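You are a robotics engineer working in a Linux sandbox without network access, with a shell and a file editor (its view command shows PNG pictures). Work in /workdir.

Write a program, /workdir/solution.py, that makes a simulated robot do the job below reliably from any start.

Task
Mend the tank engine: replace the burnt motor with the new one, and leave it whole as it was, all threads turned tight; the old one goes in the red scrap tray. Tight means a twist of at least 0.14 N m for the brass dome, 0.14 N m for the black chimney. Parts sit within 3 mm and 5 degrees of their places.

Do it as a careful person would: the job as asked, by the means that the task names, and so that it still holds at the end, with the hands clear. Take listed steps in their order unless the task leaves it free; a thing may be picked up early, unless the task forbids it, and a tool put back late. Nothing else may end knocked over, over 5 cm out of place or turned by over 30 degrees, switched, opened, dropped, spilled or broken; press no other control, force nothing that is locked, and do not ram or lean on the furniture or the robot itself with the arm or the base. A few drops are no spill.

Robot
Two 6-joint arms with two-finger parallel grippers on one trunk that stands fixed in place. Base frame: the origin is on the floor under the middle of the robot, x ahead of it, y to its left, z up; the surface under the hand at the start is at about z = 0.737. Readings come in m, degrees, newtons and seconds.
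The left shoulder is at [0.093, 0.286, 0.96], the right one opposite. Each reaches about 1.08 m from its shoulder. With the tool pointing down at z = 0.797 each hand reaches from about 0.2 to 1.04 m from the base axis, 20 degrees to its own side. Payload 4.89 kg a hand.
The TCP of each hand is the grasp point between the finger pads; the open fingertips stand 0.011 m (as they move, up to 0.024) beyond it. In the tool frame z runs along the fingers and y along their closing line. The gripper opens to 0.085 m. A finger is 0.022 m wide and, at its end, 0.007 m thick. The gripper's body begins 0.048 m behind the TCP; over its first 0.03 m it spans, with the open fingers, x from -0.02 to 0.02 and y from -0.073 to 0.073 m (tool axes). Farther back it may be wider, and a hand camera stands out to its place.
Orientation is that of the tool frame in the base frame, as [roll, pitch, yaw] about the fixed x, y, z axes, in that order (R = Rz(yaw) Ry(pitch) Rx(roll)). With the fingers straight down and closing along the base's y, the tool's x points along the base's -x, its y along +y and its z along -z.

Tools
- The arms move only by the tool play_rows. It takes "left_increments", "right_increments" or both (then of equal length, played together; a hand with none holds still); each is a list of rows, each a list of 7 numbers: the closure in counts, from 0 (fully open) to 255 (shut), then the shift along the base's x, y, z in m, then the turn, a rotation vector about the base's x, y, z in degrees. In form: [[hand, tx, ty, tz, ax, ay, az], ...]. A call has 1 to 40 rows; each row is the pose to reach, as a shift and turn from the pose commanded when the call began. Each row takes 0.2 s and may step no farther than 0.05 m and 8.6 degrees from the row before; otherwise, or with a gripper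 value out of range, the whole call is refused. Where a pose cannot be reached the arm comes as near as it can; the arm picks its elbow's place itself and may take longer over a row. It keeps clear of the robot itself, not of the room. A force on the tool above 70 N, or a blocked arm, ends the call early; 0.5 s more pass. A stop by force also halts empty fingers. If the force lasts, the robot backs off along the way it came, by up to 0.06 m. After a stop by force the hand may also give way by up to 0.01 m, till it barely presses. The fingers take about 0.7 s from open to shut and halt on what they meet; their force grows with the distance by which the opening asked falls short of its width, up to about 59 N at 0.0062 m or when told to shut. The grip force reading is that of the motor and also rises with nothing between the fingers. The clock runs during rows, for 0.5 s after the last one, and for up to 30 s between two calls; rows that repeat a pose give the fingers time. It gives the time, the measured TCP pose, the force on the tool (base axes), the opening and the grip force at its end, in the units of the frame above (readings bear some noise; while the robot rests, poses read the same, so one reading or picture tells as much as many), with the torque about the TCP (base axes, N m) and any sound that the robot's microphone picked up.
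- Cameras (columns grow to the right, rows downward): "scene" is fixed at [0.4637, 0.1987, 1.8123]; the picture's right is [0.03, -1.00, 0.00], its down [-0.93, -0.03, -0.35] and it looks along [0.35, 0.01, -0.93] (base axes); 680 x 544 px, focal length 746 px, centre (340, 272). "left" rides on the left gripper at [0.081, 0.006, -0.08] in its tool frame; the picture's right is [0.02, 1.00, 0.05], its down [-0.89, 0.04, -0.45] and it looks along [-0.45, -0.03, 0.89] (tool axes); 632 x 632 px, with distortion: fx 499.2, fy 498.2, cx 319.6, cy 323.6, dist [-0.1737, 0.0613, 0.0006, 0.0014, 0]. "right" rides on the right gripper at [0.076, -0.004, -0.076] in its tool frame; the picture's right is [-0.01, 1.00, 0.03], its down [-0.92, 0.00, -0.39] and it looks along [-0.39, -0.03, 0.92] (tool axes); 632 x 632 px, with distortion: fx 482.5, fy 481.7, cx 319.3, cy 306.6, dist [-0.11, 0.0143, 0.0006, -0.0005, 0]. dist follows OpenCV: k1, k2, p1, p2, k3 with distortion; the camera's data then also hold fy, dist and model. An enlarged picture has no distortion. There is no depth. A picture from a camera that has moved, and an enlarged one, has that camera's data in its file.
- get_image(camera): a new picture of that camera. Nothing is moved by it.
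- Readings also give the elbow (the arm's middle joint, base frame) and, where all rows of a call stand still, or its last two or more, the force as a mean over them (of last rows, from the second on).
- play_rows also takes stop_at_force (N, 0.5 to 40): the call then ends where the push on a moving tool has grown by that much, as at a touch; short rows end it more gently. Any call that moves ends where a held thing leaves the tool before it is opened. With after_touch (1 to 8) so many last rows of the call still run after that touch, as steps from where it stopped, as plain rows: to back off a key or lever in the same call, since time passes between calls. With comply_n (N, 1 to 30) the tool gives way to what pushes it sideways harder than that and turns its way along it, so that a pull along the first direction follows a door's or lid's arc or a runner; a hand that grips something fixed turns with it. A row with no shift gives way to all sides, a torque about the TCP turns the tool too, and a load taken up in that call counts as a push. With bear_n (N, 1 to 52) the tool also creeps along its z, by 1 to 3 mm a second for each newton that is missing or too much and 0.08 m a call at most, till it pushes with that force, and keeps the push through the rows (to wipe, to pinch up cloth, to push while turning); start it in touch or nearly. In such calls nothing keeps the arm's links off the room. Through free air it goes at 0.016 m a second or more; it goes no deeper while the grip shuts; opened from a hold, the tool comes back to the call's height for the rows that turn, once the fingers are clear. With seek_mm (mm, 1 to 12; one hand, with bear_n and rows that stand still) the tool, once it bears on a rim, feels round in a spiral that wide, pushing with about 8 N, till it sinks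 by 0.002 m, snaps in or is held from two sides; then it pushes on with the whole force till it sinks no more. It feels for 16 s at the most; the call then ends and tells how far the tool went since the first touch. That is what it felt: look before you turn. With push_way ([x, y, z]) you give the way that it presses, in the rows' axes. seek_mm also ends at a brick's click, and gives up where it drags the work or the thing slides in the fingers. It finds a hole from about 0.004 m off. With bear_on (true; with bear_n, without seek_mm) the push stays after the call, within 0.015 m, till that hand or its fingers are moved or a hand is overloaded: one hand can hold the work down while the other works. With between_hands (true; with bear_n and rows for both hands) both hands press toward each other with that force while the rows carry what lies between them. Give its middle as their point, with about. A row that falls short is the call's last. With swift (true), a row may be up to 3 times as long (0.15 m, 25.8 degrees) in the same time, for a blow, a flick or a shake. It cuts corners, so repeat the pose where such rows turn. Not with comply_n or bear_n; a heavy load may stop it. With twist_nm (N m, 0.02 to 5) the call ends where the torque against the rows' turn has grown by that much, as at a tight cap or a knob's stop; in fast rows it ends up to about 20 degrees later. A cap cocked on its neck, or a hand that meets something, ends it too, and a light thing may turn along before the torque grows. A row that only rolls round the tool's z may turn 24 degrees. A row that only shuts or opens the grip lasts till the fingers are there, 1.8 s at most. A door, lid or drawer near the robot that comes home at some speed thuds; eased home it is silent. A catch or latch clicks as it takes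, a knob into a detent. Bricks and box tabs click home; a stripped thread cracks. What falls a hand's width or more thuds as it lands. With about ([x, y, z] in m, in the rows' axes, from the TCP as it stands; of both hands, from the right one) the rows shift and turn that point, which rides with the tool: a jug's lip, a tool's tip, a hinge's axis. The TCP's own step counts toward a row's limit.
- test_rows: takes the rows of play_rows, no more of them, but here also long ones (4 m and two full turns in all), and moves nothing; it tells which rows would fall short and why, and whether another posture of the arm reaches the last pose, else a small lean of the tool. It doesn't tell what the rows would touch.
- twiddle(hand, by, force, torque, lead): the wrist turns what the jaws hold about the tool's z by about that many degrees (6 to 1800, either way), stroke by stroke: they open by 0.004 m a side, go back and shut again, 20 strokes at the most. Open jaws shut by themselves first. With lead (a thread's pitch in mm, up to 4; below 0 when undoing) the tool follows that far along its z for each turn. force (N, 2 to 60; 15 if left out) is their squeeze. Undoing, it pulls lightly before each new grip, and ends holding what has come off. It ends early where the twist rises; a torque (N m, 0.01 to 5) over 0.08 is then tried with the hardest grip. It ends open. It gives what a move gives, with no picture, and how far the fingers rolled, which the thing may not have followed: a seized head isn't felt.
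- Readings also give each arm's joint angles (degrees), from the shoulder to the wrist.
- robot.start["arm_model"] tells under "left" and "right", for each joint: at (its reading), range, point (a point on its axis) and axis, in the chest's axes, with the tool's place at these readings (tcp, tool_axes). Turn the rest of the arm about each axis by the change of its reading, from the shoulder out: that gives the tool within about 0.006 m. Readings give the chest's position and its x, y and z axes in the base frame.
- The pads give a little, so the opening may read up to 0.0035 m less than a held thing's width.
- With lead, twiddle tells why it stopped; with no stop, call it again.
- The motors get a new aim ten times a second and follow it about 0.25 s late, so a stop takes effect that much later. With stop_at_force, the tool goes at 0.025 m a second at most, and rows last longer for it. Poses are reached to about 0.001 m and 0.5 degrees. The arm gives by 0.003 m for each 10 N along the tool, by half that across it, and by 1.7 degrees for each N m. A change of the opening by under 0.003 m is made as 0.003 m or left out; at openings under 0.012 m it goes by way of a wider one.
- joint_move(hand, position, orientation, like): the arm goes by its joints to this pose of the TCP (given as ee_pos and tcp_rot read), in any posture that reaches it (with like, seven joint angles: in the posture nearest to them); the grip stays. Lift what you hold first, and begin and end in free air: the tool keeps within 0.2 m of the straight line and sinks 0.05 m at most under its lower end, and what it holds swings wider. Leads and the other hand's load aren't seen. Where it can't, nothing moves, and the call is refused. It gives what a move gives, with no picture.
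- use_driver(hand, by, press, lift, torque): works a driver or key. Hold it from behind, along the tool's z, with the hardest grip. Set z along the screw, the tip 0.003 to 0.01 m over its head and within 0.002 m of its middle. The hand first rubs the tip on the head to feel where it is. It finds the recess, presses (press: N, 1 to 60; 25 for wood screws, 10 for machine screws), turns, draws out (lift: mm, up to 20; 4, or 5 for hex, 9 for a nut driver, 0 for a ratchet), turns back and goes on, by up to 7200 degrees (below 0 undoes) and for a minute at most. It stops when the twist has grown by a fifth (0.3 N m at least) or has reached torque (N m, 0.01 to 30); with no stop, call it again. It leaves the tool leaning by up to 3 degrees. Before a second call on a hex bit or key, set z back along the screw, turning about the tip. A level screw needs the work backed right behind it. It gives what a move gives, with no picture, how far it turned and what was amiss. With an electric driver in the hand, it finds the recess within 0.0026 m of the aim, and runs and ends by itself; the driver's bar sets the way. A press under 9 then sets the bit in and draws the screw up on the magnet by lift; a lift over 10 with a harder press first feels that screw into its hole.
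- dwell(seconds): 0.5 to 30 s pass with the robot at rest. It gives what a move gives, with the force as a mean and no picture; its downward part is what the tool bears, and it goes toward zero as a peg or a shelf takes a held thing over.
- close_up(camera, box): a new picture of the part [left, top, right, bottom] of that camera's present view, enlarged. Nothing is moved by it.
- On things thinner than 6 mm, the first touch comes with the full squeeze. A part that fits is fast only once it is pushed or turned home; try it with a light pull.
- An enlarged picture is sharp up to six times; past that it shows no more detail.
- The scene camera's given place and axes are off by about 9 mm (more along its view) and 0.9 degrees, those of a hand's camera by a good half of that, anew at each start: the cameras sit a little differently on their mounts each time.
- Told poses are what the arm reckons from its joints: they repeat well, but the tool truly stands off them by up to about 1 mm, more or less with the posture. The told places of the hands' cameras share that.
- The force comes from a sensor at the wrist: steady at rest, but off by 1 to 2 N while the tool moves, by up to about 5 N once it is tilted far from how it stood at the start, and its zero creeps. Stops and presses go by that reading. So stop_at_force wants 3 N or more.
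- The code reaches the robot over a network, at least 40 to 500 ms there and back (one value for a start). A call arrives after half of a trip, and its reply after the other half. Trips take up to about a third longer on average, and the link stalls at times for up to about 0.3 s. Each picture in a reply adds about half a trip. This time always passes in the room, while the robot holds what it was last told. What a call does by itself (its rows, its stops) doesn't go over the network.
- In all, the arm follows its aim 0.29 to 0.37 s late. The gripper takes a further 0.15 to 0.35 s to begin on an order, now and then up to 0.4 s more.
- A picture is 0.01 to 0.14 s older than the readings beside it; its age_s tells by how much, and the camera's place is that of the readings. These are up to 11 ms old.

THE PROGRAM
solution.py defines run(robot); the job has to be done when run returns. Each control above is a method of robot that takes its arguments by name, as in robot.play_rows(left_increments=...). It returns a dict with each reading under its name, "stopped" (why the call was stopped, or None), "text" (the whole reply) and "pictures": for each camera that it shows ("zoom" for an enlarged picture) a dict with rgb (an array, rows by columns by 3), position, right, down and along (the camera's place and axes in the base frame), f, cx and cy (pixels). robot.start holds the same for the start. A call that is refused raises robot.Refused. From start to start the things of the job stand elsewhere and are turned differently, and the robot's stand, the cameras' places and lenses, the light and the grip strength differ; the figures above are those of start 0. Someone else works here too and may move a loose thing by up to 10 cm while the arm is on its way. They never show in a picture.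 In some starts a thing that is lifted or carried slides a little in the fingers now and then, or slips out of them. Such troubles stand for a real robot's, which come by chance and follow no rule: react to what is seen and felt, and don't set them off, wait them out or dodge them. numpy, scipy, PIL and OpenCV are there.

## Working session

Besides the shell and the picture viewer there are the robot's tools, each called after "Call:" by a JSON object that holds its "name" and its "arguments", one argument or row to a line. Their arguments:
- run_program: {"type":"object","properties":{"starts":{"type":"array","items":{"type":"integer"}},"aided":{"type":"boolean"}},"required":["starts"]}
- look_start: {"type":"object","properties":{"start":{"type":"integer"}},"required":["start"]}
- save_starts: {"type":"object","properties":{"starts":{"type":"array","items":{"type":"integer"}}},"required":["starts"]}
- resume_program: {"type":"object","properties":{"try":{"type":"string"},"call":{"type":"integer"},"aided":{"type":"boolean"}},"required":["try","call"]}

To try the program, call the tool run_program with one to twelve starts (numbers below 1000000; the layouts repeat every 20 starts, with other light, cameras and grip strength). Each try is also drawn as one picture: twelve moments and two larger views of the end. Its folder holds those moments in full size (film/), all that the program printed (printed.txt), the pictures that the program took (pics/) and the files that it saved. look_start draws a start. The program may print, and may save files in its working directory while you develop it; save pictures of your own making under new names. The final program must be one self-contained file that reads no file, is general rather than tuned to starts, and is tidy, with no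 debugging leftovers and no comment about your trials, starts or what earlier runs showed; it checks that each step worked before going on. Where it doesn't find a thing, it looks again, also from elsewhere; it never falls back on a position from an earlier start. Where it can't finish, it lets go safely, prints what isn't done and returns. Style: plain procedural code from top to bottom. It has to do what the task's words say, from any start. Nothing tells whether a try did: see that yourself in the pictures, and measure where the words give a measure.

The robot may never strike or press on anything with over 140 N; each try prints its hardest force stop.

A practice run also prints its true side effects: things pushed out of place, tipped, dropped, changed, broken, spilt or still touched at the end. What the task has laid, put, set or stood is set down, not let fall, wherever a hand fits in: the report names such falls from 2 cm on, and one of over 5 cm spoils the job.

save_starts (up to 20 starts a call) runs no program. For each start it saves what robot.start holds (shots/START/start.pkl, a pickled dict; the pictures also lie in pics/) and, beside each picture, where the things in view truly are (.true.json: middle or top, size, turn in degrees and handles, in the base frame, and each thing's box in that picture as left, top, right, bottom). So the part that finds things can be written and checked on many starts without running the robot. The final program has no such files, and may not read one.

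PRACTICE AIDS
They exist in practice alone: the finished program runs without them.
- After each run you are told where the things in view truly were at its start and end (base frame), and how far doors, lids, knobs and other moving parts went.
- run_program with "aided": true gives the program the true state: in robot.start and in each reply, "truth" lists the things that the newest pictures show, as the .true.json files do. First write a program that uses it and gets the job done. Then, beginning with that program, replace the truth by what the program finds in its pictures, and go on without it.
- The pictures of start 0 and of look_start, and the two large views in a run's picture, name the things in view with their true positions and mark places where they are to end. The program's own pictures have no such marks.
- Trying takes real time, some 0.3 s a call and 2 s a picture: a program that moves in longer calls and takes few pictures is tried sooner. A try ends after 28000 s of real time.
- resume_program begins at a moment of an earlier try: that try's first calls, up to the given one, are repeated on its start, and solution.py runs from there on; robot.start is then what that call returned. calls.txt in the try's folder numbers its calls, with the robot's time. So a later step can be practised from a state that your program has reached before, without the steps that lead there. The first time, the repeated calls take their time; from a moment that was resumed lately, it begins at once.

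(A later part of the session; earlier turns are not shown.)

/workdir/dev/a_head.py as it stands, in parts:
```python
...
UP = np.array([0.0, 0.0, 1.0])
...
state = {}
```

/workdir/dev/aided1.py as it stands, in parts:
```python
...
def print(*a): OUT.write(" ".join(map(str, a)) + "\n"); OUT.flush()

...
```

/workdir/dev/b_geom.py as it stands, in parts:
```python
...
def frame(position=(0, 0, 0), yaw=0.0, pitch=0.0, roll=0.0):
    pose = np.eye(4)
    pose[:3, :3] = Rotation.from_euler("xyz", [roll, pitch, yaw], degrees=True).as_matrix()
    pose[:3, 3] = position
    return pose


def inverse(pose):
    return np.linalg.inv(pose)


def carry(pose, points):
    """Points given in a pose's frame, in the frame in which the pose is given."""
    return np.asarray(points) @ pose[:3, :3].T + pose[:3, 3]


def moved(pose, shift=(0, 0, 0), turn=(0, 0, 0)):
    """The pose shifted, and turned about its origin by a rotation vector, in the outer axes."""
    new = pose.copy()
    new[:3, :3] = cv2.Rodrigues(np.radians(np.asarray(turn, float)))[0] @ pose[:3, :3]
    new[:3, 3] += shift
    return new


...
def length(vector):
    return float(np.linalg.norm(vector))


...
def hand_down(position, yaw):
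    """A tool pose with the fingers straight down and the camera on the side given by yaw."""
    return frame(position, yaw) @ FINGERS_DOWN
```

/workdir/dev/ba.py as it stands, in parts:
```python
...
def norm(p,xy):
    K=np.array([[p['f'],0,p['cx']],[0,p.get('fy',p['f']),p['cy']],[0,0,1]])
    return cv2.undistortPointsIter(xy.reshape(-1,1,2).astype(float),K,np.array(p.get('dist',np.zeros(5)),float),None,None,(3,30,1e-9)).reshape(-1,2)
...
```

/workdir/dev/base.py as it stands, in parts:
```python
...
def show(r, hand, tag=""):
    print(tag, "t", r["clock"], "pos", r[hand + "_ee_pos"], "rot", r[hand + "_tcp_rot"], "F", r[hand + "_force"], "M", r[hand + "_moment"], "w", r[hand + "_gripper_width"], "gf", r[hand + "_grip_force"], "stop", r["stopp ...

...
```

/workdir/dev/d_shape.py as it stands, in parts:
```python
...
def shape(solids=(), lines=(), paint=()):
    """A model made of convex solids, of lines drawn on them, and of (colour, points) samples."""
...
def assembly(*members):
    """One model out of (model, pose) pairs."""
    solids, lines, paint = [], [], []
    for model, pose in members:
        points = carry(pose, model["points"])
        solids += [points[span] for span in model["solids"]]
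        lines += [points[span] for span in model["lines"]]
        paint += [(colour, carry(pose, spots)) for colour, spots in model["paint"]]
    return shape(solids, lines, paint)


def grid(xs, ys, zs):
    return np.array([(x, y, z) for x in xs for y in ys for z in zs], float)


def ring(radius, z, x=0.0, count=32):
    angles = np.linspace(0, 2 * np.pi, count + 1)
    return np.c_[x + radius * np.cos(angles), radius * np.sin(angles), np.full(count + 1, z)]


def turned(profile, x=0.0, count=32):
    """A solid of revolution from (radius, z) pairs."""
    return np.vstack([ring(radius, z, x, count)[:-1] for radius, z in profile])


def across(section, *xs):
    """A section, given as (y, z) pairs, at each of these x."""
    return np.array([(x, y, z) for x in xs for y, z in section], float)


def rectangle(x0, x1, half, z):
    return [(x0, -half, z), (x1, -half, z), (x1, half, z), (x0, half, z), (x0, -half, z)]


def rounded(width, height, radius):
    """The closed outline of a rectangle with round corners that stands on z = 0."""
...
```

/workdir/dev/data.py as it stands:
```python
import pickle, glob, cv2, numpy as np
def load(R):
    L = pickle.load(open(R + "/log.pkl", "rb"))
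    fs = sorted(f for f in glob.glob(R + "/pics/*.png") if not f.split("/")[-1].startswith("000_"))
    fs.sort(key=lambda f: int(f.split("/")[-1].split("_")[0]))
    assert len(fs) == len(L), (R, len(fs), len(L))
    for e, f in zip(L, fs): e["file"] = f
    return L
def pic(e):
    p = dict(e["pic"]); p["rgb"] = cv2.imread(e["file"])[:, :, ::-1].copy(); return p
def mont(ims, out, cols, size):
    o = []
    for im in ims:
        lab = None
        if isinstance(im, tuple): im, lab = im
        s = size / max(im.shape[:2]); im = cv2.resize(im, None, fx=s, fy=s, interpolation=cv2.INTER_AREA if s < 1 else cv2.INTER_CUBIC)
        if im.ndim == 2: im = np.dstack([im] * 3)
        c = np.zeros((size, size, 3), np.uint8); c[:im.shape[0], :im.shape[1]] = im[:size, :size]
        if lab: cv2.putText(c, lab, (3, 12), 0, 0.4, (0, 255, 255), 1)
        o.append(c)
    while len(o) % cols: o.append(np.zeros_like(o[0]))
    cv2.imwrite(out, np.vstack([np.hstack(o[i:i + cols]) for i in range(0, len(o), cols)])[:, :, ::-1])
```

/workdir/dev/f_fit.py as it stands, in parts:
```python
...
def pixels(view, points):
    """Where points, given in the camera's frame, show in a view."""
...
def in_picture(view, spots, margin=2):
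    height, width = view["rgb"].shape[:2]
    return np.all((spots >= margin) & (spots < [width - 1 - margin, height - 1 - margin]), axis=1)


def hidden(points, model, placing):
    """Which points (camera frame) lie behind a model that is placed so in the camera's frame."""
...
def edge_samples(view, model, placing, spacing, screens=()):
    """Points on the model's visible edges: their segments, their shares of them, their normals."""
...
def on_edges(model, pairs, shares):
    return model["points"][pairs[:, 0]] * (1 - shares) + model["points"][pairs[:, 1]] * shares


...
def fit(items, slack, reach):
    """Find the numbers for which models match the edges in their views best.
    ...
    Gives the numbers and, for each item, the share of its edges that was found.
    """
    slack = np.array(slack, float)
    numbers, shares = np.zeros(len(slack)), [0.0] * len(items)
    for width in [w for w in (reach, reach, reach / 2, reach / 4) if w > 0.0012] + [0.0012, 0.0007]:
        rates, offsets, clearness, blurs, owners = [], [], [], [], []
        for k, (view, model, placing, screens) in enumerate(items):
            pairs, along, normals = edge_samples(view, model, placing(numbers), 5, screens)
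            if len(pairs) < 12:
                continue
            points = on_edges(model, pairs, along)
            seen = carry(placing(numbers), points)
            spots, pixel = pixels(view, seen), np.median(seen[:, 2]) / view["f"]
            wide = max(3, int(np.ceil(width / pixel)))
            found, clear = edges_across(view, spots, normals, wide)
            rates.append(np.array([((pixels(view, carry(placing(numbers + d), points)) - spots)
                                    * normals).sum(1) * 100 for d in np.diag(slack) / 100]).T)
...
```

View /workdir/tmp/m.png

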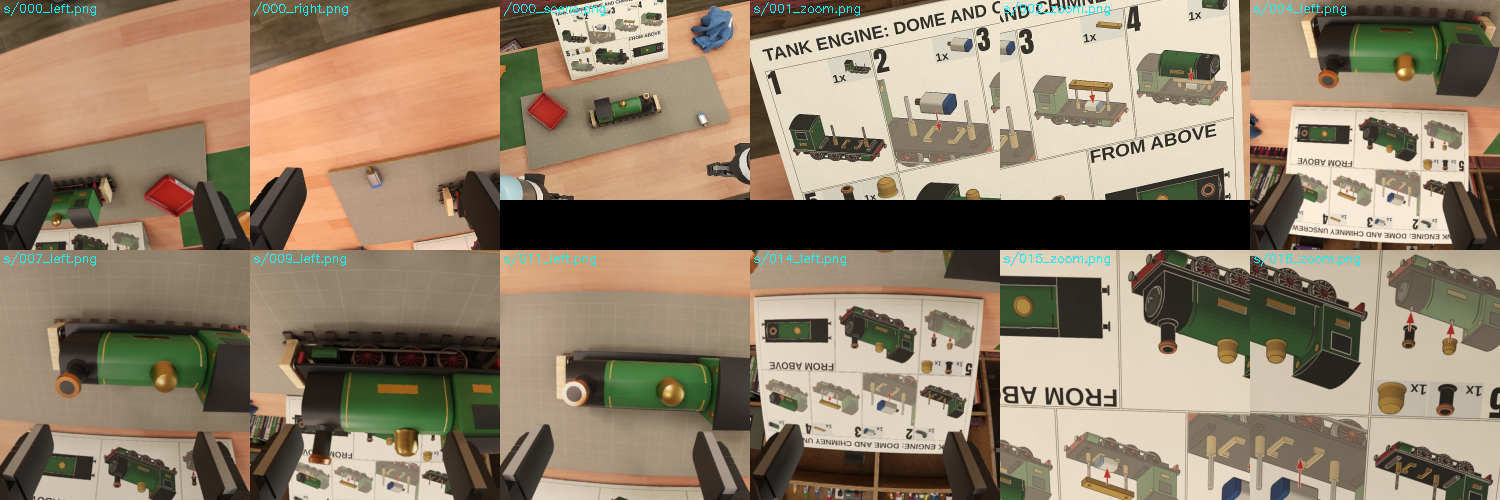

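```bash
cd /workdir && cat > dev/e_models.py <<'E'


def fingertip(opening):
    """How far the fingertips stand beyond the TCP at this opening."""
    return np.sqrt(57.15 ** 2 - (opening / 2 - 5.65) ** 2) - 32.6


def pad_face(opening, y):
    corners = [(x, max(z, 5)) for x, z in rounded(21.9, 42.5, 4.8)[:12] + [(-10.95, 0), (10.95, 0)]]
    return [(x, y, z - 42.5 + fingertip(opening)) for x, z in corners]


def pads_model(opening):
    solids, lines = [], []
    for side in (-1, 1):
        inner, seam, outer = (pad_face(opening, side * (opening / 2 + y)) for y in (0.07, 1.65, 6.7))
        solids.append(inner + outer)
        lines += [[seam[-1], seam[0]], [inner[-1], outer[-1]]]
    return shape(solids, lines)


def fingers_model(opening):
    """A roomy outline of all that the fingers hide from the hand's camera."""
    tip, solids = fingertip(opening), []
    for side in (-1, 1):
        y = side * (opening / 2 + np.array([-4, -0.3, 6, 14, 24, 40]))
        solids += [grid((-12, 12), y[1:4], (tip + 1, tip - 60)),
                   np.vstack([grid((-9, 9), y[2:4], [tip - 4]), grid((-14, 14), y[2:5], [tip - 36])]),
                   grid((-20, 20), y, (tip - 35, tip - 70))]
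    return shape(solids)


def hand_points(opening):
    """Points all over the fingers, knuckles, wrist and camera, to try for collisions."""
    tip, half = fingertip(opening), opening / 2
    side = np.vstack([pad_face(opening, half), pad_face(opening, half + 7),
                      grid((-8, 0, 8), [half + 14], [tip - 7]),
                      grid(np.linspace(-20, 20, 6), np.linspace(half, half + 24, 4), [tip - 36]),
                      grid(np.linspace(-20, 20, 6), np.linspace(half, min(half + 50, 73), 6), [-36])])
    return np.vstack([side, side * [1, -1, 1], ring(50, -78), ring(55, -160),
                      grid(np.linspace(50, 110, 8), np.linspace(-30, 30, 8), [-66])])


def dome_model():
    return shape([turned([(13.15, 0), (11.7, 2.8)]), turned([(11.7, 1), (11.7, 15.15), (9.25, 21), (3, 22.5)])],
                 [ring(9.25, 21)], [("brass", turned([(11.7, 9), (5, 22.1)], count=8))])


def chimney_model():
    return shape([turned([(12.2, 0), (8.75, 5.25)]), turned([(8.75, 1), (8.75, 32)]),
                  turned([(11.35, 31.05), (10.45, 35.35)])], [ring(6.75, 35.35), ring(10.45, 35.35)],
                 [("copper", turned([(8.6, 35.4)], count=8)), ("black", turned([(3, 35.4), (8.8, 12)], count=6))])


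def boiler_model():
    flank = [(25.3, 0)] + [(25.3 * np.cos(a), 28.7 + 25.43 * np.sin(a)) for a in np.linspace(0, 1.184, 8)]
    section = flank + [(-y, z) for y, z in flank[::-1]]
    return shape([across(section, -83.85, 61.5)],
                 [across(section, 22.55), ring(4.05, 52.25, -STUD, 16), ring(4.05, 52.25, STUD, 16)],
                 [("green", across(section[4:14:3], -68, -20, 5)), ("black", across(section[4:14:3], 30, 54))])


def bar_model():
    return shape([grid((-53.5, 53.5), (-10.65, 10.65), (0, 11.65))],
                 [rectangle(-53.5, 53.5, 10.65, 11.65), ring(3.2, 11.65, -STUD, 16), ring(3.2, 11.65, STUD, 16)],
                 [("brass", grid((-30, -10, 10, 30), (-5, 5), [11.7]))])


def motor_model(cap_colour, can_colour):
    section = rounded(25.3, 20.45, 4.95)
    pinion = [(y, z + 10.2) for y, z, _ in ring(4, 0, count=12)]
    spots = [(-12.7, 10), (-6, 20.5), (0, 20.5), (6, 20.5), (12.7, 10), (0, -0.1)]
    return shape([across(section, -19.35, 19.35), across(pinion, -30.6, -22.9)],
                 [across(section, x) for x in (-19.35, 12.7, 19.35)],
                 [(cap_colour, across(spots, 16)), (can_colour, across(spots, -16, -12, 6, 10))])


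def chassis_model():
    roof = [(35.75 * t, 73 - 8.5 * t * t) for t in np.linspace(-1, 1, 9)]
    solids = [grid((-138.5, 70.85), (-35.9, 35.9), (-0.5, 0)), grid((-136.3, -87), (-32.7, 32.7), (0, 64.5)),
              across(roof, -138.9, -84.95)]
    lines = []
    for end in (-1, 1):
        solids += [turned([(4.9, 0), (4.9, 20.9)], end * STUD, 16),
                   turned([(2.45, 20.9), (2.45, 60.3), (1.5, 61.25)], end * STUD, 16)]
        bracket = [(23, 16.25), (11.7, 16.25), (11.7, 13.55), (20.3, 13.55)]
        bracket += [(x, -y) for x, y in bracket[::-1]] + bracket[:1]
        lines += [ring(4.9, 20.9, end * STUD, 16), [(CRADLE + end * x, y, 5.7) for x, y in bracket]]
    return shape(solids, lines, [("black", grid((-60, -20, 20, 50, 65), (-30, 30), [0]))])


def tray_model():
    rim, foot = ([(x, y - width / 2, z) for x, y in rounded(long, width, 8)]
                 for long, width, z in ((121, 93.2, 24.9), (108, 82, 0)))
    return shape([rim + foot], paint=[("red", grid((-45, -15, 15, 45), (-32, 0, 32), [25]))])


STUD, CRADLE = 42.0, 2.0
MODELS = {"engine": chassis_model(), "tray": tray_model(), "dome": dome_model(), "chimney": chimney_model(),
          "boiler": boiler_model(), "bar": bar_model(), "burnt motor": motor_model("brown", "brown"),
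          "new motor": motor_model("blue", "steel")}
NUTS = ("dome", "chimney")

# Each part's seat on the deck, the lift that frees it, and the height and width at which it is gripped.
PARTS = {"dome": {"seat": (-STUD, 0, 52.8), "lift": 9, "height": 12, "width": 23.4},
         "chimney": {"seat": (STUD, 0, 52.8), "lift": 9, "height": 23, "width": 22.0},
         "boiler": {"seat": (0, 0, 0), "lift": 74, "height": 24, "width": 50.6},
         "bar": {"seat": (0, 0, 20.9), "lift": 41, "height": 9.5, "width": 21.3},
         "burnt motor": {"seat": (CRADLE, 0, 0), "lift": 8, "height": 15, "width": 25.3},
         "new motor": {"seat": (CRADLE, 0, 0), "lift": 8, "height": 15, "width": 25.3}}

# Least and greatest hue, saturation and brightness.
COLOURS = {"brass": ((21, 0.38, 25), (60, 1, 256)), "copper": ((7, 0.42, 30), (35, 1, 256)),
           "green": ((80, 0.14, 25), (158, 1, 256)), "black": ((-60, 0, 0), (300, 0.36, 135)),
           "brown": ((4, 0.17, 15), (36, 0.68, 160)), "red": ((-14, 0.45, 35), (12, 1, 256)),
           "blue": ((198, 0.18, 35), (238, 1, 256)), "steel": ((-60, 0, 65), (300, 0.38, 256))}
E
cat > dev/g_search.py <<'E'


def scaled(size=1.0, width=1.0):
    """From a model's millimetres to metres."""
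    return np.diag([size / 1000, size * width / 1000, size / 1000, 1.0])


def nudge(numbers):
    return moved(np.eye(4), numbers[:3], numbers[3:6])


def placing_of(view, pose):
    return inverse(view["pose"]) @ pose @ scaled(state["scale"])


def has_colour(image, colour):
    top, bottom = image.max(2), image.min(2)
    hue = (cv2.cvtColor(image, cv2.COLOR_RGB2HSV)[..., 0] + 60) % 360 - 60
    values = np.dstack([hue, (top - bottom) / (top + 20), top])
    return np.all((values >= COLOURS[colour][0]) & (values <= COLOURS[colour][1]), axis=2)


def paint_samples(view, model, placing, screens=()):
    """The pixels at which each of a model's colours should show."""
    samples = {}
    for colour, points in model["paint"]:
        points = carry(placing, points)
        seen = in_picture(view, pixels(view, points))
        for screen, where in [(model, placing), *screens]:
            seen &= ~hidden(points, screen, where)
        samples.setdefault(colour, []).extend(pixels(view, points)[seen].round().astype(int))
    return {colour: np.array(spots) for colour, spots in samples.items() if spots}


def refine(views, model, pose, slack, others=()):
    """Fit a model near a pose, with other (model, pose) pairs in the way: pose, scale and match.

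    The match runs from 0 to 1. It is the share of edges found, less if the colours are wrong.
    """
    sideways, height, tilt, yaw, size, width = slack
    items = [(view, model,
              lambda n, back=inverse(view["pose"]) @ pose: back @ nudge(n) @ scaled(state["scale"] + n[6], 1 + n[7]),
              view["screens"] + [(thing, placing_of(view, place)) for thing, place in others]) for view in views]
    numbers, shares = fit(items, np.array([sideways, sideways, height, tilt, tilt, yaw, size, width]) + 1e-5, sideways)
    samples = paint_samples(views[0], model, items[0][2](numbers), items[0][3])
    right = [has_colour(views[0]["smooth"][None, y, x], colour).mean()
             for colour, (x, y) in zip(samples, map(np.transpose, samples.values()))]
    return pose @ nudge(numbers), state["scale"] + numbers[6], np.mean(shares) * min(1, 0.2 + 2 * min(right, default=1))


# ---------------------------------------------------------------- searching pictures

def overhead(view, centre, size, step):
    """The view turned to look straight down, size pixels wide, each a step wide at the centre."""
    pose = hand_down(view["pose"][:3, 3], 0)
    middle = carry(inverse(pose), centre)
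    spread = (np.arange(size) + 0.5 - size / 2) * step
    ground = middle + np.dstack([*np.meshgrid(spread, spread), np.zeros((size, size))]).reshape(-1, 3)
    spots = pixels(view, carry(inverse(view["pose"]) @ pose, ground)).astype(np.float32)
    soft = cv2.GaussianBlur(view["rgb"].astype(np.float32), (0, 0), 0.45 * step * view["f"] / length(middle))
    cx, cy = size / 2 - middle[:2] / step
    return {"rgb": cv2.remap(soft, spots.reshape(size, size, 2), None, cv2.INTER_LINEAR, borderMode=cv2.BORDER_REPLICATE),
            "valid": in_picture(view, spots).reshape(size, size), "pose": pose, "cx": cx, "cy": cy,
            "f": middle[2] / step, "fy": middle[2] / step, "dist": np.zeros(5)}


def evidence(flat, colours):
    """Maps of where a view has edges of twelve directions, and where it has these colours."""
    dx, dy = cv2.Sobel(flat["rgb"], -1, 1, 0), cv2.Sobel(flat["rgb"], -1, 0, 1)
    doubled = np.arctan2(2 * (dx * dy).sum(2), (dx * dx - dy * dy).sum(2))
    power = (dx * dx + dy * dy).sum(2)
    maps = {k: power / (power + 3000) * np.maximum(np.cos(doubled - k * np.pi / 6), 0) ** 3 for k in range(12)}
    maps.update({colour: has_colour(flat["rgb"], colour) for colour in colours})
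    maps = {key: (image * flat["valid"]).astype(np.float32) for key, image in maps.items()}
    return {key: 0.8 * cv2.dilate(image, None) + 0.2 * image for key, image in maps.items()}


def search(view, model, attitudes, centre, radius):
    """Poses within radius of centre at which the model may rest, with their matches, best first."""
    extent = np.linalg.norm(model["points"], axis=1).max() / 1000
    step = max(0.0015, extent / 28)
    half = int(min(radius, 0.11 * length(view["pose"][:3, 3] - centre)) / step)
    count = int(np.ceil(radius / (half * step) - 0.1))
    heights = carry(attitudes[0], model["points"])[:, 2] / 1000
    flat = overhead(view, centre + UP * np.ptp(heights) / 2, 2 * (count * half + int(1.6 * extent / step)), step)
    maps = evidence(flat, {colour for colour, _ in model["paint"]})
    tiles = (2 * np.arange(count) + 1 - count) * half * step
    window = lambda key, x, y: maps[key][y - half:y + half + 1, x - half:x + half + 1]
    found = []
    for tile in grid(tiles, tiles, [-heights.min()]) + centre:
        for attitude in attitudes:
            pose = moved(attitude, tile)
            placing = placing_of(flat, pose)
            tints = [np.mean([window(colour, x, y) for x, y in spots], axis=0)
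                     for colour, spots in paint_samples(flat, model, placing).items()
                     if in_picture(flat, spots, half).all()]
            if not tints or np.min(tints, axis=0).max() < 0.3:
                continue
            pairs, along, normals = edge_samples(flat, model, placing, 2)
            spots = pixels(flat, carry(placing, on_edges(model, pairs, along))).round().astype(int)
            keys = np.round(np.arctan2(normals[:, 1], normals[:, 0]) * 12 / np.pi).astype(int) % 12
            edges = sum(window(*sample) for sample in np.c_[keys, spots][in_picture(flat, spots, half)])
            score = edges / len(keys) * np.minimum(0.2 + 1.2 * np.min(tints, axis=0), 1)
            y, x = np.unravel_index(score.argmax(), score.shape)
            found.append((score.max(), moved(pose, [(x - half) * step, (half - y) * step, 0])))
    poses = []
    for _, pose in sorted(found, key=lambda entry: -entry[0]):
        if len(poses) < 6 and sum(length((pose - taken)[:3, 3]) < extent for taken in poses) < 2:
            poses.append(pose)
    return poses
E
sed -i 's/if len(pairs) < 12:/if len(pairs) < 15:/' dev/f_fit.py
cat > tmp/lib.py <<'E'
import sys,time,json,os; sys.path.insert(0,'dev')
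from data import *
for _f in ('a_head','b_geom','d_shape','e_models','f_fit','g_search'): exec(compile(open('dev/%s.py'%_f).read(),'dev/%s.py'%_f,'exec'))
np.set_printoptions(suppress=True,linewidth=160,legacy='1.25')
def campose(p):
    T=np.eye(4); R=np.array([p["right"],p["down"],p["along"]]).T; u,_,v=np.linalg.svd(R); T[:3,:3]=u@v; T[:3,3]=p["position"]; return T
def vw(p):
    v=dict(rgb=p['rgb'],f=p['f'],fy=p.get('fy',p['f']),cx=p['cx'],cy=p['cy'],dist=p.get('dist',np.zeros(5)),pose=campose(p),screens=[])
    v['smooth']=cv2.GaussianBlur(p['rgb'].astype(np.float32),(0,0),0.8); return v
def truths(n,cam='*'):
    T={}
    for f in glob.glob('shots/%d/pics/000_%s.true.json'%(n,cam)):
        j=json.load(open(f))
        for x in (j if isinstance(j,list) else j.get('things',j)): T[x['name']]=x
    return T
WHOLE=assembly((MODELS['engine'],np.eye(4)),*[(MODELS[n],frame(PARTS[n]['seat'])) for n in('boiler','dome','chimney')])
E
cat > tmp/t1.py <<'E'
exec(open('tmp/lib.py').read())
state['scale']=0.985
for n in range(int(sys.argv[1]),int(sys.argv[2])):
    st=pickle.load(open('shots/%d/start.pkl'%n,'rb')); v=vw(st['pictures']['scene']); T=truths(n,'scene'); TA=truths(n); o='%2d'%n
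    for name,m,z,tn in(('eng',WHOLE,0.80,'saddle tank boiler'),('mot',MODELS['new motor'],0.75,'new motor'),('tray',MODELS['tray'],0.75,'red scrap tray')):
        t=time.time(); P=search(v,m,[frame(yaw=a) for a in np.arange(0,360,7.5)],np.array([.75,0,z]),0.55); t=time.time()-t
        R=[refine([v],m,p,(0.008 if name!='mot' else .004,.01,1,5,0.03*(name!='mot'),0.02*(name=='tray'))) for p in P]
        d=[length(r[0][:2,3]-TA[tn]['centre'][:2]) if tn in TA else 9 for r in R]
        o+=' | %s%s %.1fs '%(name,'' if tn in T else '?',t)+' '.join('%s%.2f'%('*' if e<.05 else '',r[2]) for r,e in zip(R,d))
    print(o,flush=True)
E
export OMP_NUM_THREADS=1; (python tmp/t1.py 0 10 > tmp/o1 2>&1 & python tmp/t1.py 10 20 > tmp/o2 2>&1; wait); cat tmp/o1 tmp/o2
```

```text
 0 | eng 2.5s *0.19 *0.28 0.06 0.08 0.13 0.11 | mot 1.2s *0.69 *0.64 0.59 0.69 0.72 0.33 | tray? 0.4s 1.00 0.98 0.54 0.54 0.13 0.13
 1 | eng 2.4s 0.16 0.18 0.11 0.18 0.08 | mot 1.4s *0.91 *0.83 0.70 0.68 0.57 0.39 | tray 0.3s *1.00 *1.00
 2 | eng 1.8s *0.26 *0.40 0.18 0.23 0.08 0.08 | mot 1.2s *0.93 *0.80 0.70 0.64 0.13 0.44 | tray? 0.3s 0.95 0.95
 3 | eng 3.4s *0.13 *0.27 0.17 0.20 0.07 0.19 | mot 1.0s 0.64 0.57 0.70 0.69 0.12 0.62 | tray 0.4s *0.96 *0.98
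 4 | eng 1.7s *0.90 *0.92 0.24 0.18 0.11 0.26 | mot 1.1s *0.81 *0.89 0.77 0.48 0.34 0.62 | tray 0.3s *0.86 *0.86 0.37 0.35
 5 | eng 2.4s 0.17 0.06 0.07 0.08 0.09 0.06 | mot 1.0s *0.84 *0.84 0.57 0.54 0.12 0.13 | tray? 0.4s 0.87 0.89 0.22 0.24 0.10 0.10
 6 | eng 2.3s *0.88 *0.87 0.08 0.09 0.07 0.08 | mot 1.4s *0.91 *0.88 0.83 0.73 0.65 0.63 | tray 0.4s *0.95 *0.95 0.79 0.79 0.11 0.11
 7 | eng 2.3s *0.27 *0.26 0.22 0.13 0.08 0.07 | mot 1.4s *0.97 *0.88 0.77 0.73 0.15 0.65 | tray 0.4s *0.90 *0.90 0.34 0.36 0.10 0.10
 8 | eng 2.3s *0.42 *0.29 0.19 0.16 0.07 0.07 | mot 1.2s *0.61 *0.60 0.66 0.57 0.61 0.12 | tray 0.4s *0.87 *0.87 0.15 0.15 0.10 0.10
 9 | eng 2.2s *0.87 *0.86 0.08 0.20 0.09 0.05 | mot 1.4s *0.94 *0.90 0.61 0.45 0.68 0.67 | tray 0.3s *0.94 *0.94 0.24 0.24
10 | eng 1.7s *0.57 *0.64 0.15 0.12 0.17 0.09 | mot 1.3s *0.97 *0.97 0.81 0.65 0.69 0.67 | tray 0.4s *0.90 *0.90 0.47 0.47 0.25 0.25
11 | eng 2.4s *0.38 *0.11 0.17 0.21 | mot 1.4s *0.91 *0.79 0.60 0.72 0.61 0.64 | tray? 0.5s 0.36 0.36 0.67 0.70 0.53 0.53
12 | eng 3.3s 0.15 0.09 | mot 1.3s *0.67 *0.79 0.76 0.62 0.62 0.61 | tray 0.4s *1.00 *1.00
13 | eng 3.5s *0.10 *0.19 0.16 0.24 0.09 0.20 | mot 1.1s *0.74 *0.83 0.62 0.72 0.59 0.59 | tray 0.4s *0.93 *0.93
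14 | eng 3.3s *0.93 *0.93 0.13 0.21 0.20 0.06 | mot 1.0s 0.59 0.57 *0.15 0.65 *0.13 0.55 | tray 0.4s *0.98 *0.98 0.54 0.54 0.39 0.41
15 | eng 3.4s *0.87 *0.87 0.11 0.18 0.13 0.14 | mot 1.0s *0.47 *0.15 0.56 0.66 0.47 0.51 | tray 0.3s *0.98 *0.98
16 | eng 2.3s *0.69 *0.88 0.12 0.23 0.09 0.07 | mot 1.3s *0.92 *0.89 0.70 0.77 0.64 0.76 | tray? 0.3s 0.88 0.88 0.26 0.26 0.16
17 | eng 3.3s *0.25 *0.24 0.07 0.06 0.09 0.08 | mot 1.0s *0.90 *0.82 0.63 0.68 0.14 0.13 | tray? 0.3s 0.95 0.97 0.48 0.47 0.11 0.11
18 | eng 2.3s *0.25 *0.13 0.26 0.26 0.24 0.16 | mot 1.3s *0.89 *0.69 0.71 0.76 0.63 0.56 | tray 0.3s *0.85 *0.85
19 | eng 3.3s *0.88 *0.51 0.10 0.18 0.06 0.06 | mot 1.1s *0.61 *0.63 0.65 0.71 0.70 0.52 | tray? 0.4s 0.94 0.94
```

```bash
cd /workdir && cat >> tmp/lib.py <<'E'
def draw(view,items,up=1,sp=4,col=(0,255,255),im=None):
    if im is None: im=cv2.resize(view['rgb'],None,fx=up,fy=up,interpolation=cv2.INTER_CUBIC)
    for model,pose in items:
        T=placing_of(view,pose); pr,sh,n=edge_samples(view,model,T,sp,view['screens'])
        for q in (pixels(view,carry(T,on_edges(model,pr,sh)))+0.5)*up-0.5: cv2.circle(im,(int(q[0]*16),int(q[1]*16)),12,col,-1,cv2.LINE_AA,4)
    return im
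E
cat > tmp/t2.py <<'E'
exec(open('tmp/lib.py').read())
state['scale']=0.985; ims=[]
for n in (0,1,3,5,12,13,17,18):
    st=pickle.load(open('shots/%d/start.pkl'%n,'rb')); v=vw(st['pictures']['scene']); TA=truths(n)
    P=search(v,WHOLE,[frame(yaw=a) for a in np.arange(0,360,7.5)],np.array([.75,0,.8]),0.55)
    r=refine([v],WHOLE,P[0],(.008,.01,1,5,.03,0))
    im=draw(v,[(WHOLE,P[0])],2,3); im=draw(v,[(WHOLE,r[0])],2,3,(255,0,255),im)
    c=(pixels(v,carry(inverse(v['pose']),[TA['saddle tank boiler']['centre']]))[0]*2).astype(int)
    ims.append((im[max(0,c[1]-220):c[1]+220,max(0,c[0]-220):c[0]+220],str(n)))
mont(ims,'tmp/m.png',4,440)
E
python tmp/t2.py
```

```text
(no output)
```

View /workdir/tmp/m.png

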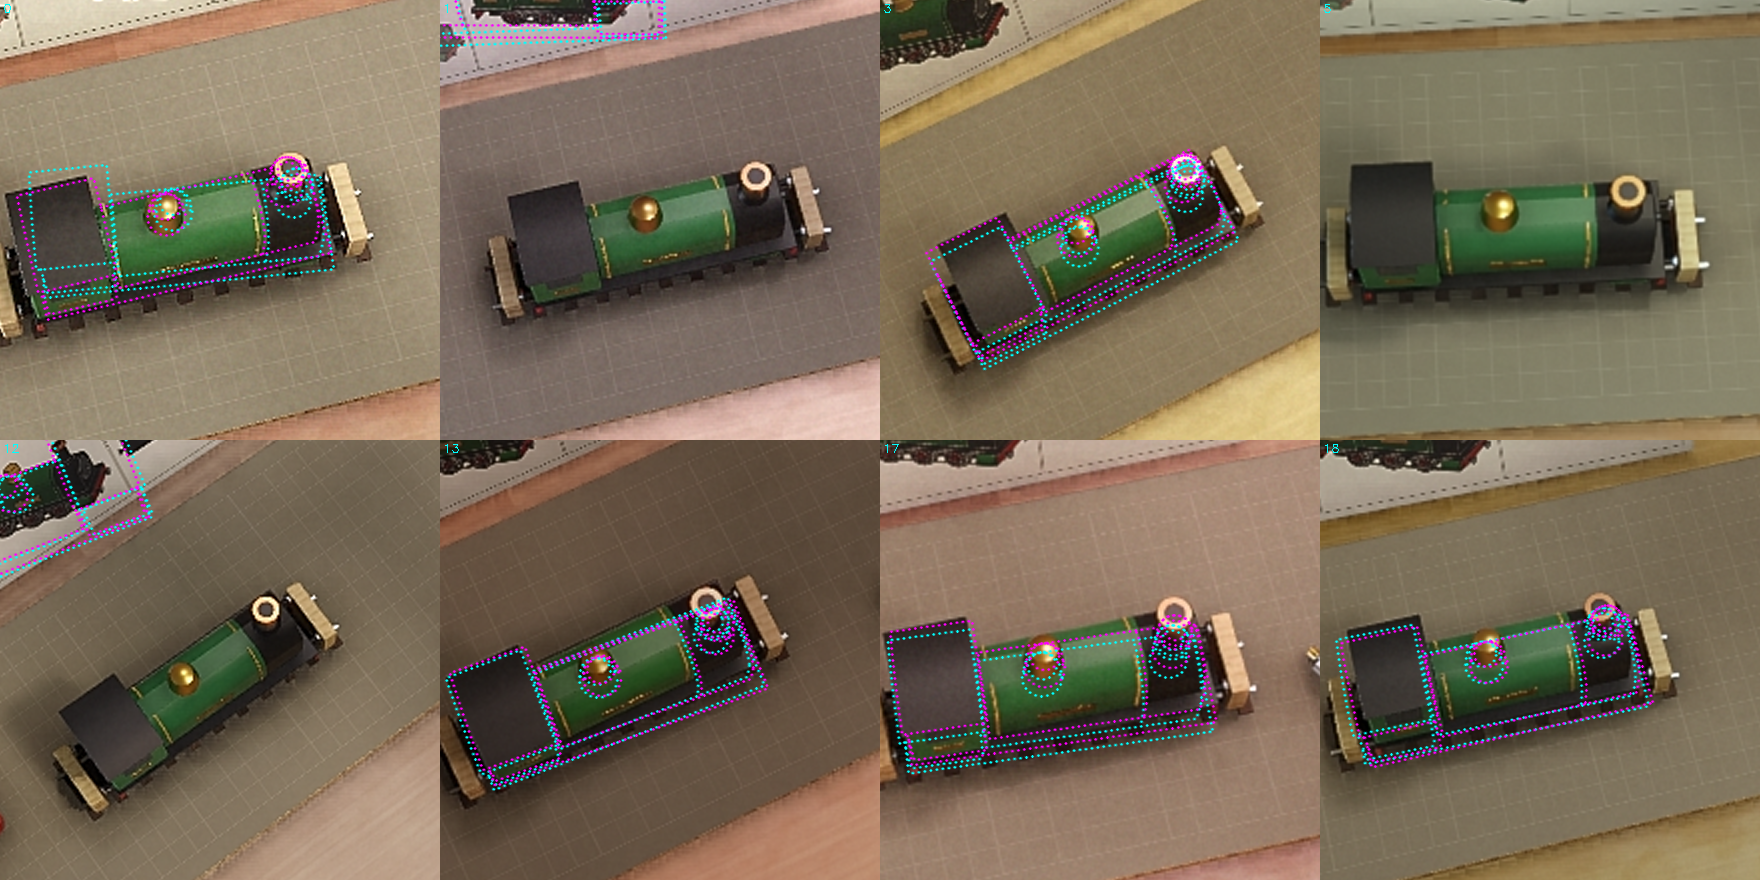

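```bash
cd /workdir && python - <<'E'
s=open('dev/g_search.py').read()
s=s.replace("""    maps = {k: power / (power + 3000) * np""","""    crests = power / (cv2.dilate(power, None) + 3000)
    maps = {k: crests * np""").replace("0.8 * cv2.dilate(image, None) + 0.2 * image","0.7 * cv2.dilate(image, None) + 0.3 * image").replace("extent / 28","extent / 36")
open('dev/g_search.py','w').write(s)
s=open('dev/d_shape.py').read()
s=s.replace('''for colour, spots in model["paint"]]
    return''','''for colour, spots in model["paint"] if colour in ("green", "black")]
    return''').replace('"""One model out of (model, pose) pairs."""','"""One model out of (model, pose) pairs, with the engine\'s main colours only."""')
open('dev/d_shape.py','w').write(s)
s=open('dev/e_models.py').read()
s=s.replace('"copper": ((7, 0.42, 30), (35, 1, 256))','"copper": ((7, 0.3, 30), (40, 1, 256))')
open('dev/e_models.py','w').write(s)
E
sed -i "s/(0.008 if name!='mot'/(0.012 if name!='mot'/" tmp/t1.py
export OMP_NUM_THREADS=1; (python tmp/t1.py 0 20 > tmp/o1 2>&1 & python tmp/t1.py 20 40 > tmp/o2 2>&1; wait); cat tmp/o1 tmp/o2 | python -c "
import sys
for l in sys.stdin: print('|'.join(' '.join(x.split()[:1]+x.split()[2:5]) for x in l.split('|')))"
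```

```text
0|eng *0.94 *0.57 0.40|mot *0.69 *0.64 0.65|tray? 1.00 1.00 0.38
1|eng *0.94 *0.90 0.29|mot *0.89 *0.83 0.70|tray *1.00 *1.00
2|eng *0.93 *0.92 0.32|mot *0.93 *0.80 0.77|tray? 0.95 0.95
3|eng *0.89 *0.54 0.29|mot 0.67 0.70 0.69|tray *0.96 *0.98
4|eng *0.89 *0.91 0.39|mot *0.81 *0.89 0.77|tray *0.86 *0.86 0.36
5|eng *0.87 *0.57 0.33|mot *0.84 *0.84 0.63|tray? 0.93 0.93 0.29
6|eng *0.87 *0.86 0.41|mot *0.91 *0.88 0.83|tray *0.95 *0.95 0.84
7|eng *0.90 *0.64 0.32|mot *0.97 *0.88 0.77|tray *0.90 *0.90 0.35
8|eng *0.93 *0.66 0.33|mot *0.61 *0.72 0.66|tray *0.85 *0.85 0.13
9|eng *0.85 *0.86 0.35|mot *0.90 *0.94 0.61|tray *0.95 *0.95 0.26
10|eng *0.88 *0.85 0.35|mot *0.97 *0.87 0.78|tray *0.90 *0.90 0.33
11|eng *0.83 *0.58 0.26|mot *0.74 *0.91 0.61|tray? 0.68 0.68 0.65
12|eng *0.84 *0.77 0.29|mot 0.59 0.72 *0.69|tray *1.00 *1.00
13|eng *0.85 *0.85 0.50|mot *0.81 *0.74 0.59|tray *1.00 *1.00 0.20
14|eng *0.92 *0.93 0.62|mot 0.62 *0.15 0.63|tray *0.98 *0.98 0.51
15|eng *0.87 *0.87 0.26|mot *0.47 0.56 0.69|tray *0.98 *0.98
16|eng *0.88 *0.89 0.50|mot *0.92 *0.93 0.74|tray? 0.95 0.95
17|eng *0.89 *0.89 0.28|mot *0.90 *0.82 0.68|tray? 0.95 0.95 0.57
18|eng *0.90 *0.59 0.34|mot *0.89 0.70 *0.73|tray *0.85 *0.85 0.09
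19|eng *0.89 *0.88 0.26|mot *0.61 *0.63 0.65|tray? 0.94 0.94
20|eng *0.93 *0.57 0.30|mot *0.61 *0.64 0.74|tray? 1.00 1.00
21|eng *0.90 *0.92 0.31|mot *0.66 *0.63 0.70|tray? 0.83 0.77 0.72
22|eng *0.90 *0.90 0.36|mot *0.89 *0.78 0.65|tray? 0.98 0.98 0.12
23|eng *0.91 *0.91 0.22|mot *0.88 *0.60 0.80|tray? 1.00 1.00
24|eng *0.93 *0.93 0.22|mot *0.56 *0.56 0.77|tray? 0.93 0.93 0.09
25|eng *0.86 *0.63 0.26|mot 0.81 0.54 0.13|tray? 0.91 0.91 0.72
26|eng *0.88 *0.90 0.30|mot 0.82 0.76 *0.58|tray? 0.83 0.83 0.10
27|eng *0.87 *0.88 0.35|mot *0.56 *0.79 0.69|tray *0.98 *0.98 0.22
28|eng *0.91 *0.60 0.64|mot *0.90 *0.90 0.70|tray *0.95 *0.95 0.36
29|eng *0.89 *0.52 0.31|mot *0.75 *0.88 0.77|tray *0.87 *0.87
30|eng *0.93 *0.93 0.26|mot *0.94 *0.88 0.70|tray *0.93 *0.93
31|eng *0.92 *0.57 0.22|mot *0.70 *0.72 0.69|tray *0.64 *0.64 0.71
32|eng *0.85 *0.54 0.29|mot *0.75 0.70 *0.72|tray? 0.95 0.95 0.42
33|eng *0.86 *0.86 0.40|mot *0.79 *0.79 0.69|tray *0.98 *0.98 0.54
34|eng *0.85 *0.87 0.21|mot 0.10 0.10 0.54|tray? 0.89 0.89 0.43
35|eng *0.81 *0.82 0.37|mot 0.64 0.68 0.78|tray *0.82 *0.82
36|eng *0.92 *0.92 0.50|mot *0.55 *0.61 0.73|tray *0.77 *0.76 0.14
37|eng *0.85 *0.86 0.48|mot *0.90 *0.82 0.56|tray? 1.00 1.00 0.30
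38|eng *0.92 *0.55 0.28|mot *0.85 *0.62 0.60|tray *0.94 *0.94 0.71
39|eng *0.89 *0.90 0.31|mot *0.91 *0.97 0.68|tray? 0.98 0.98
```

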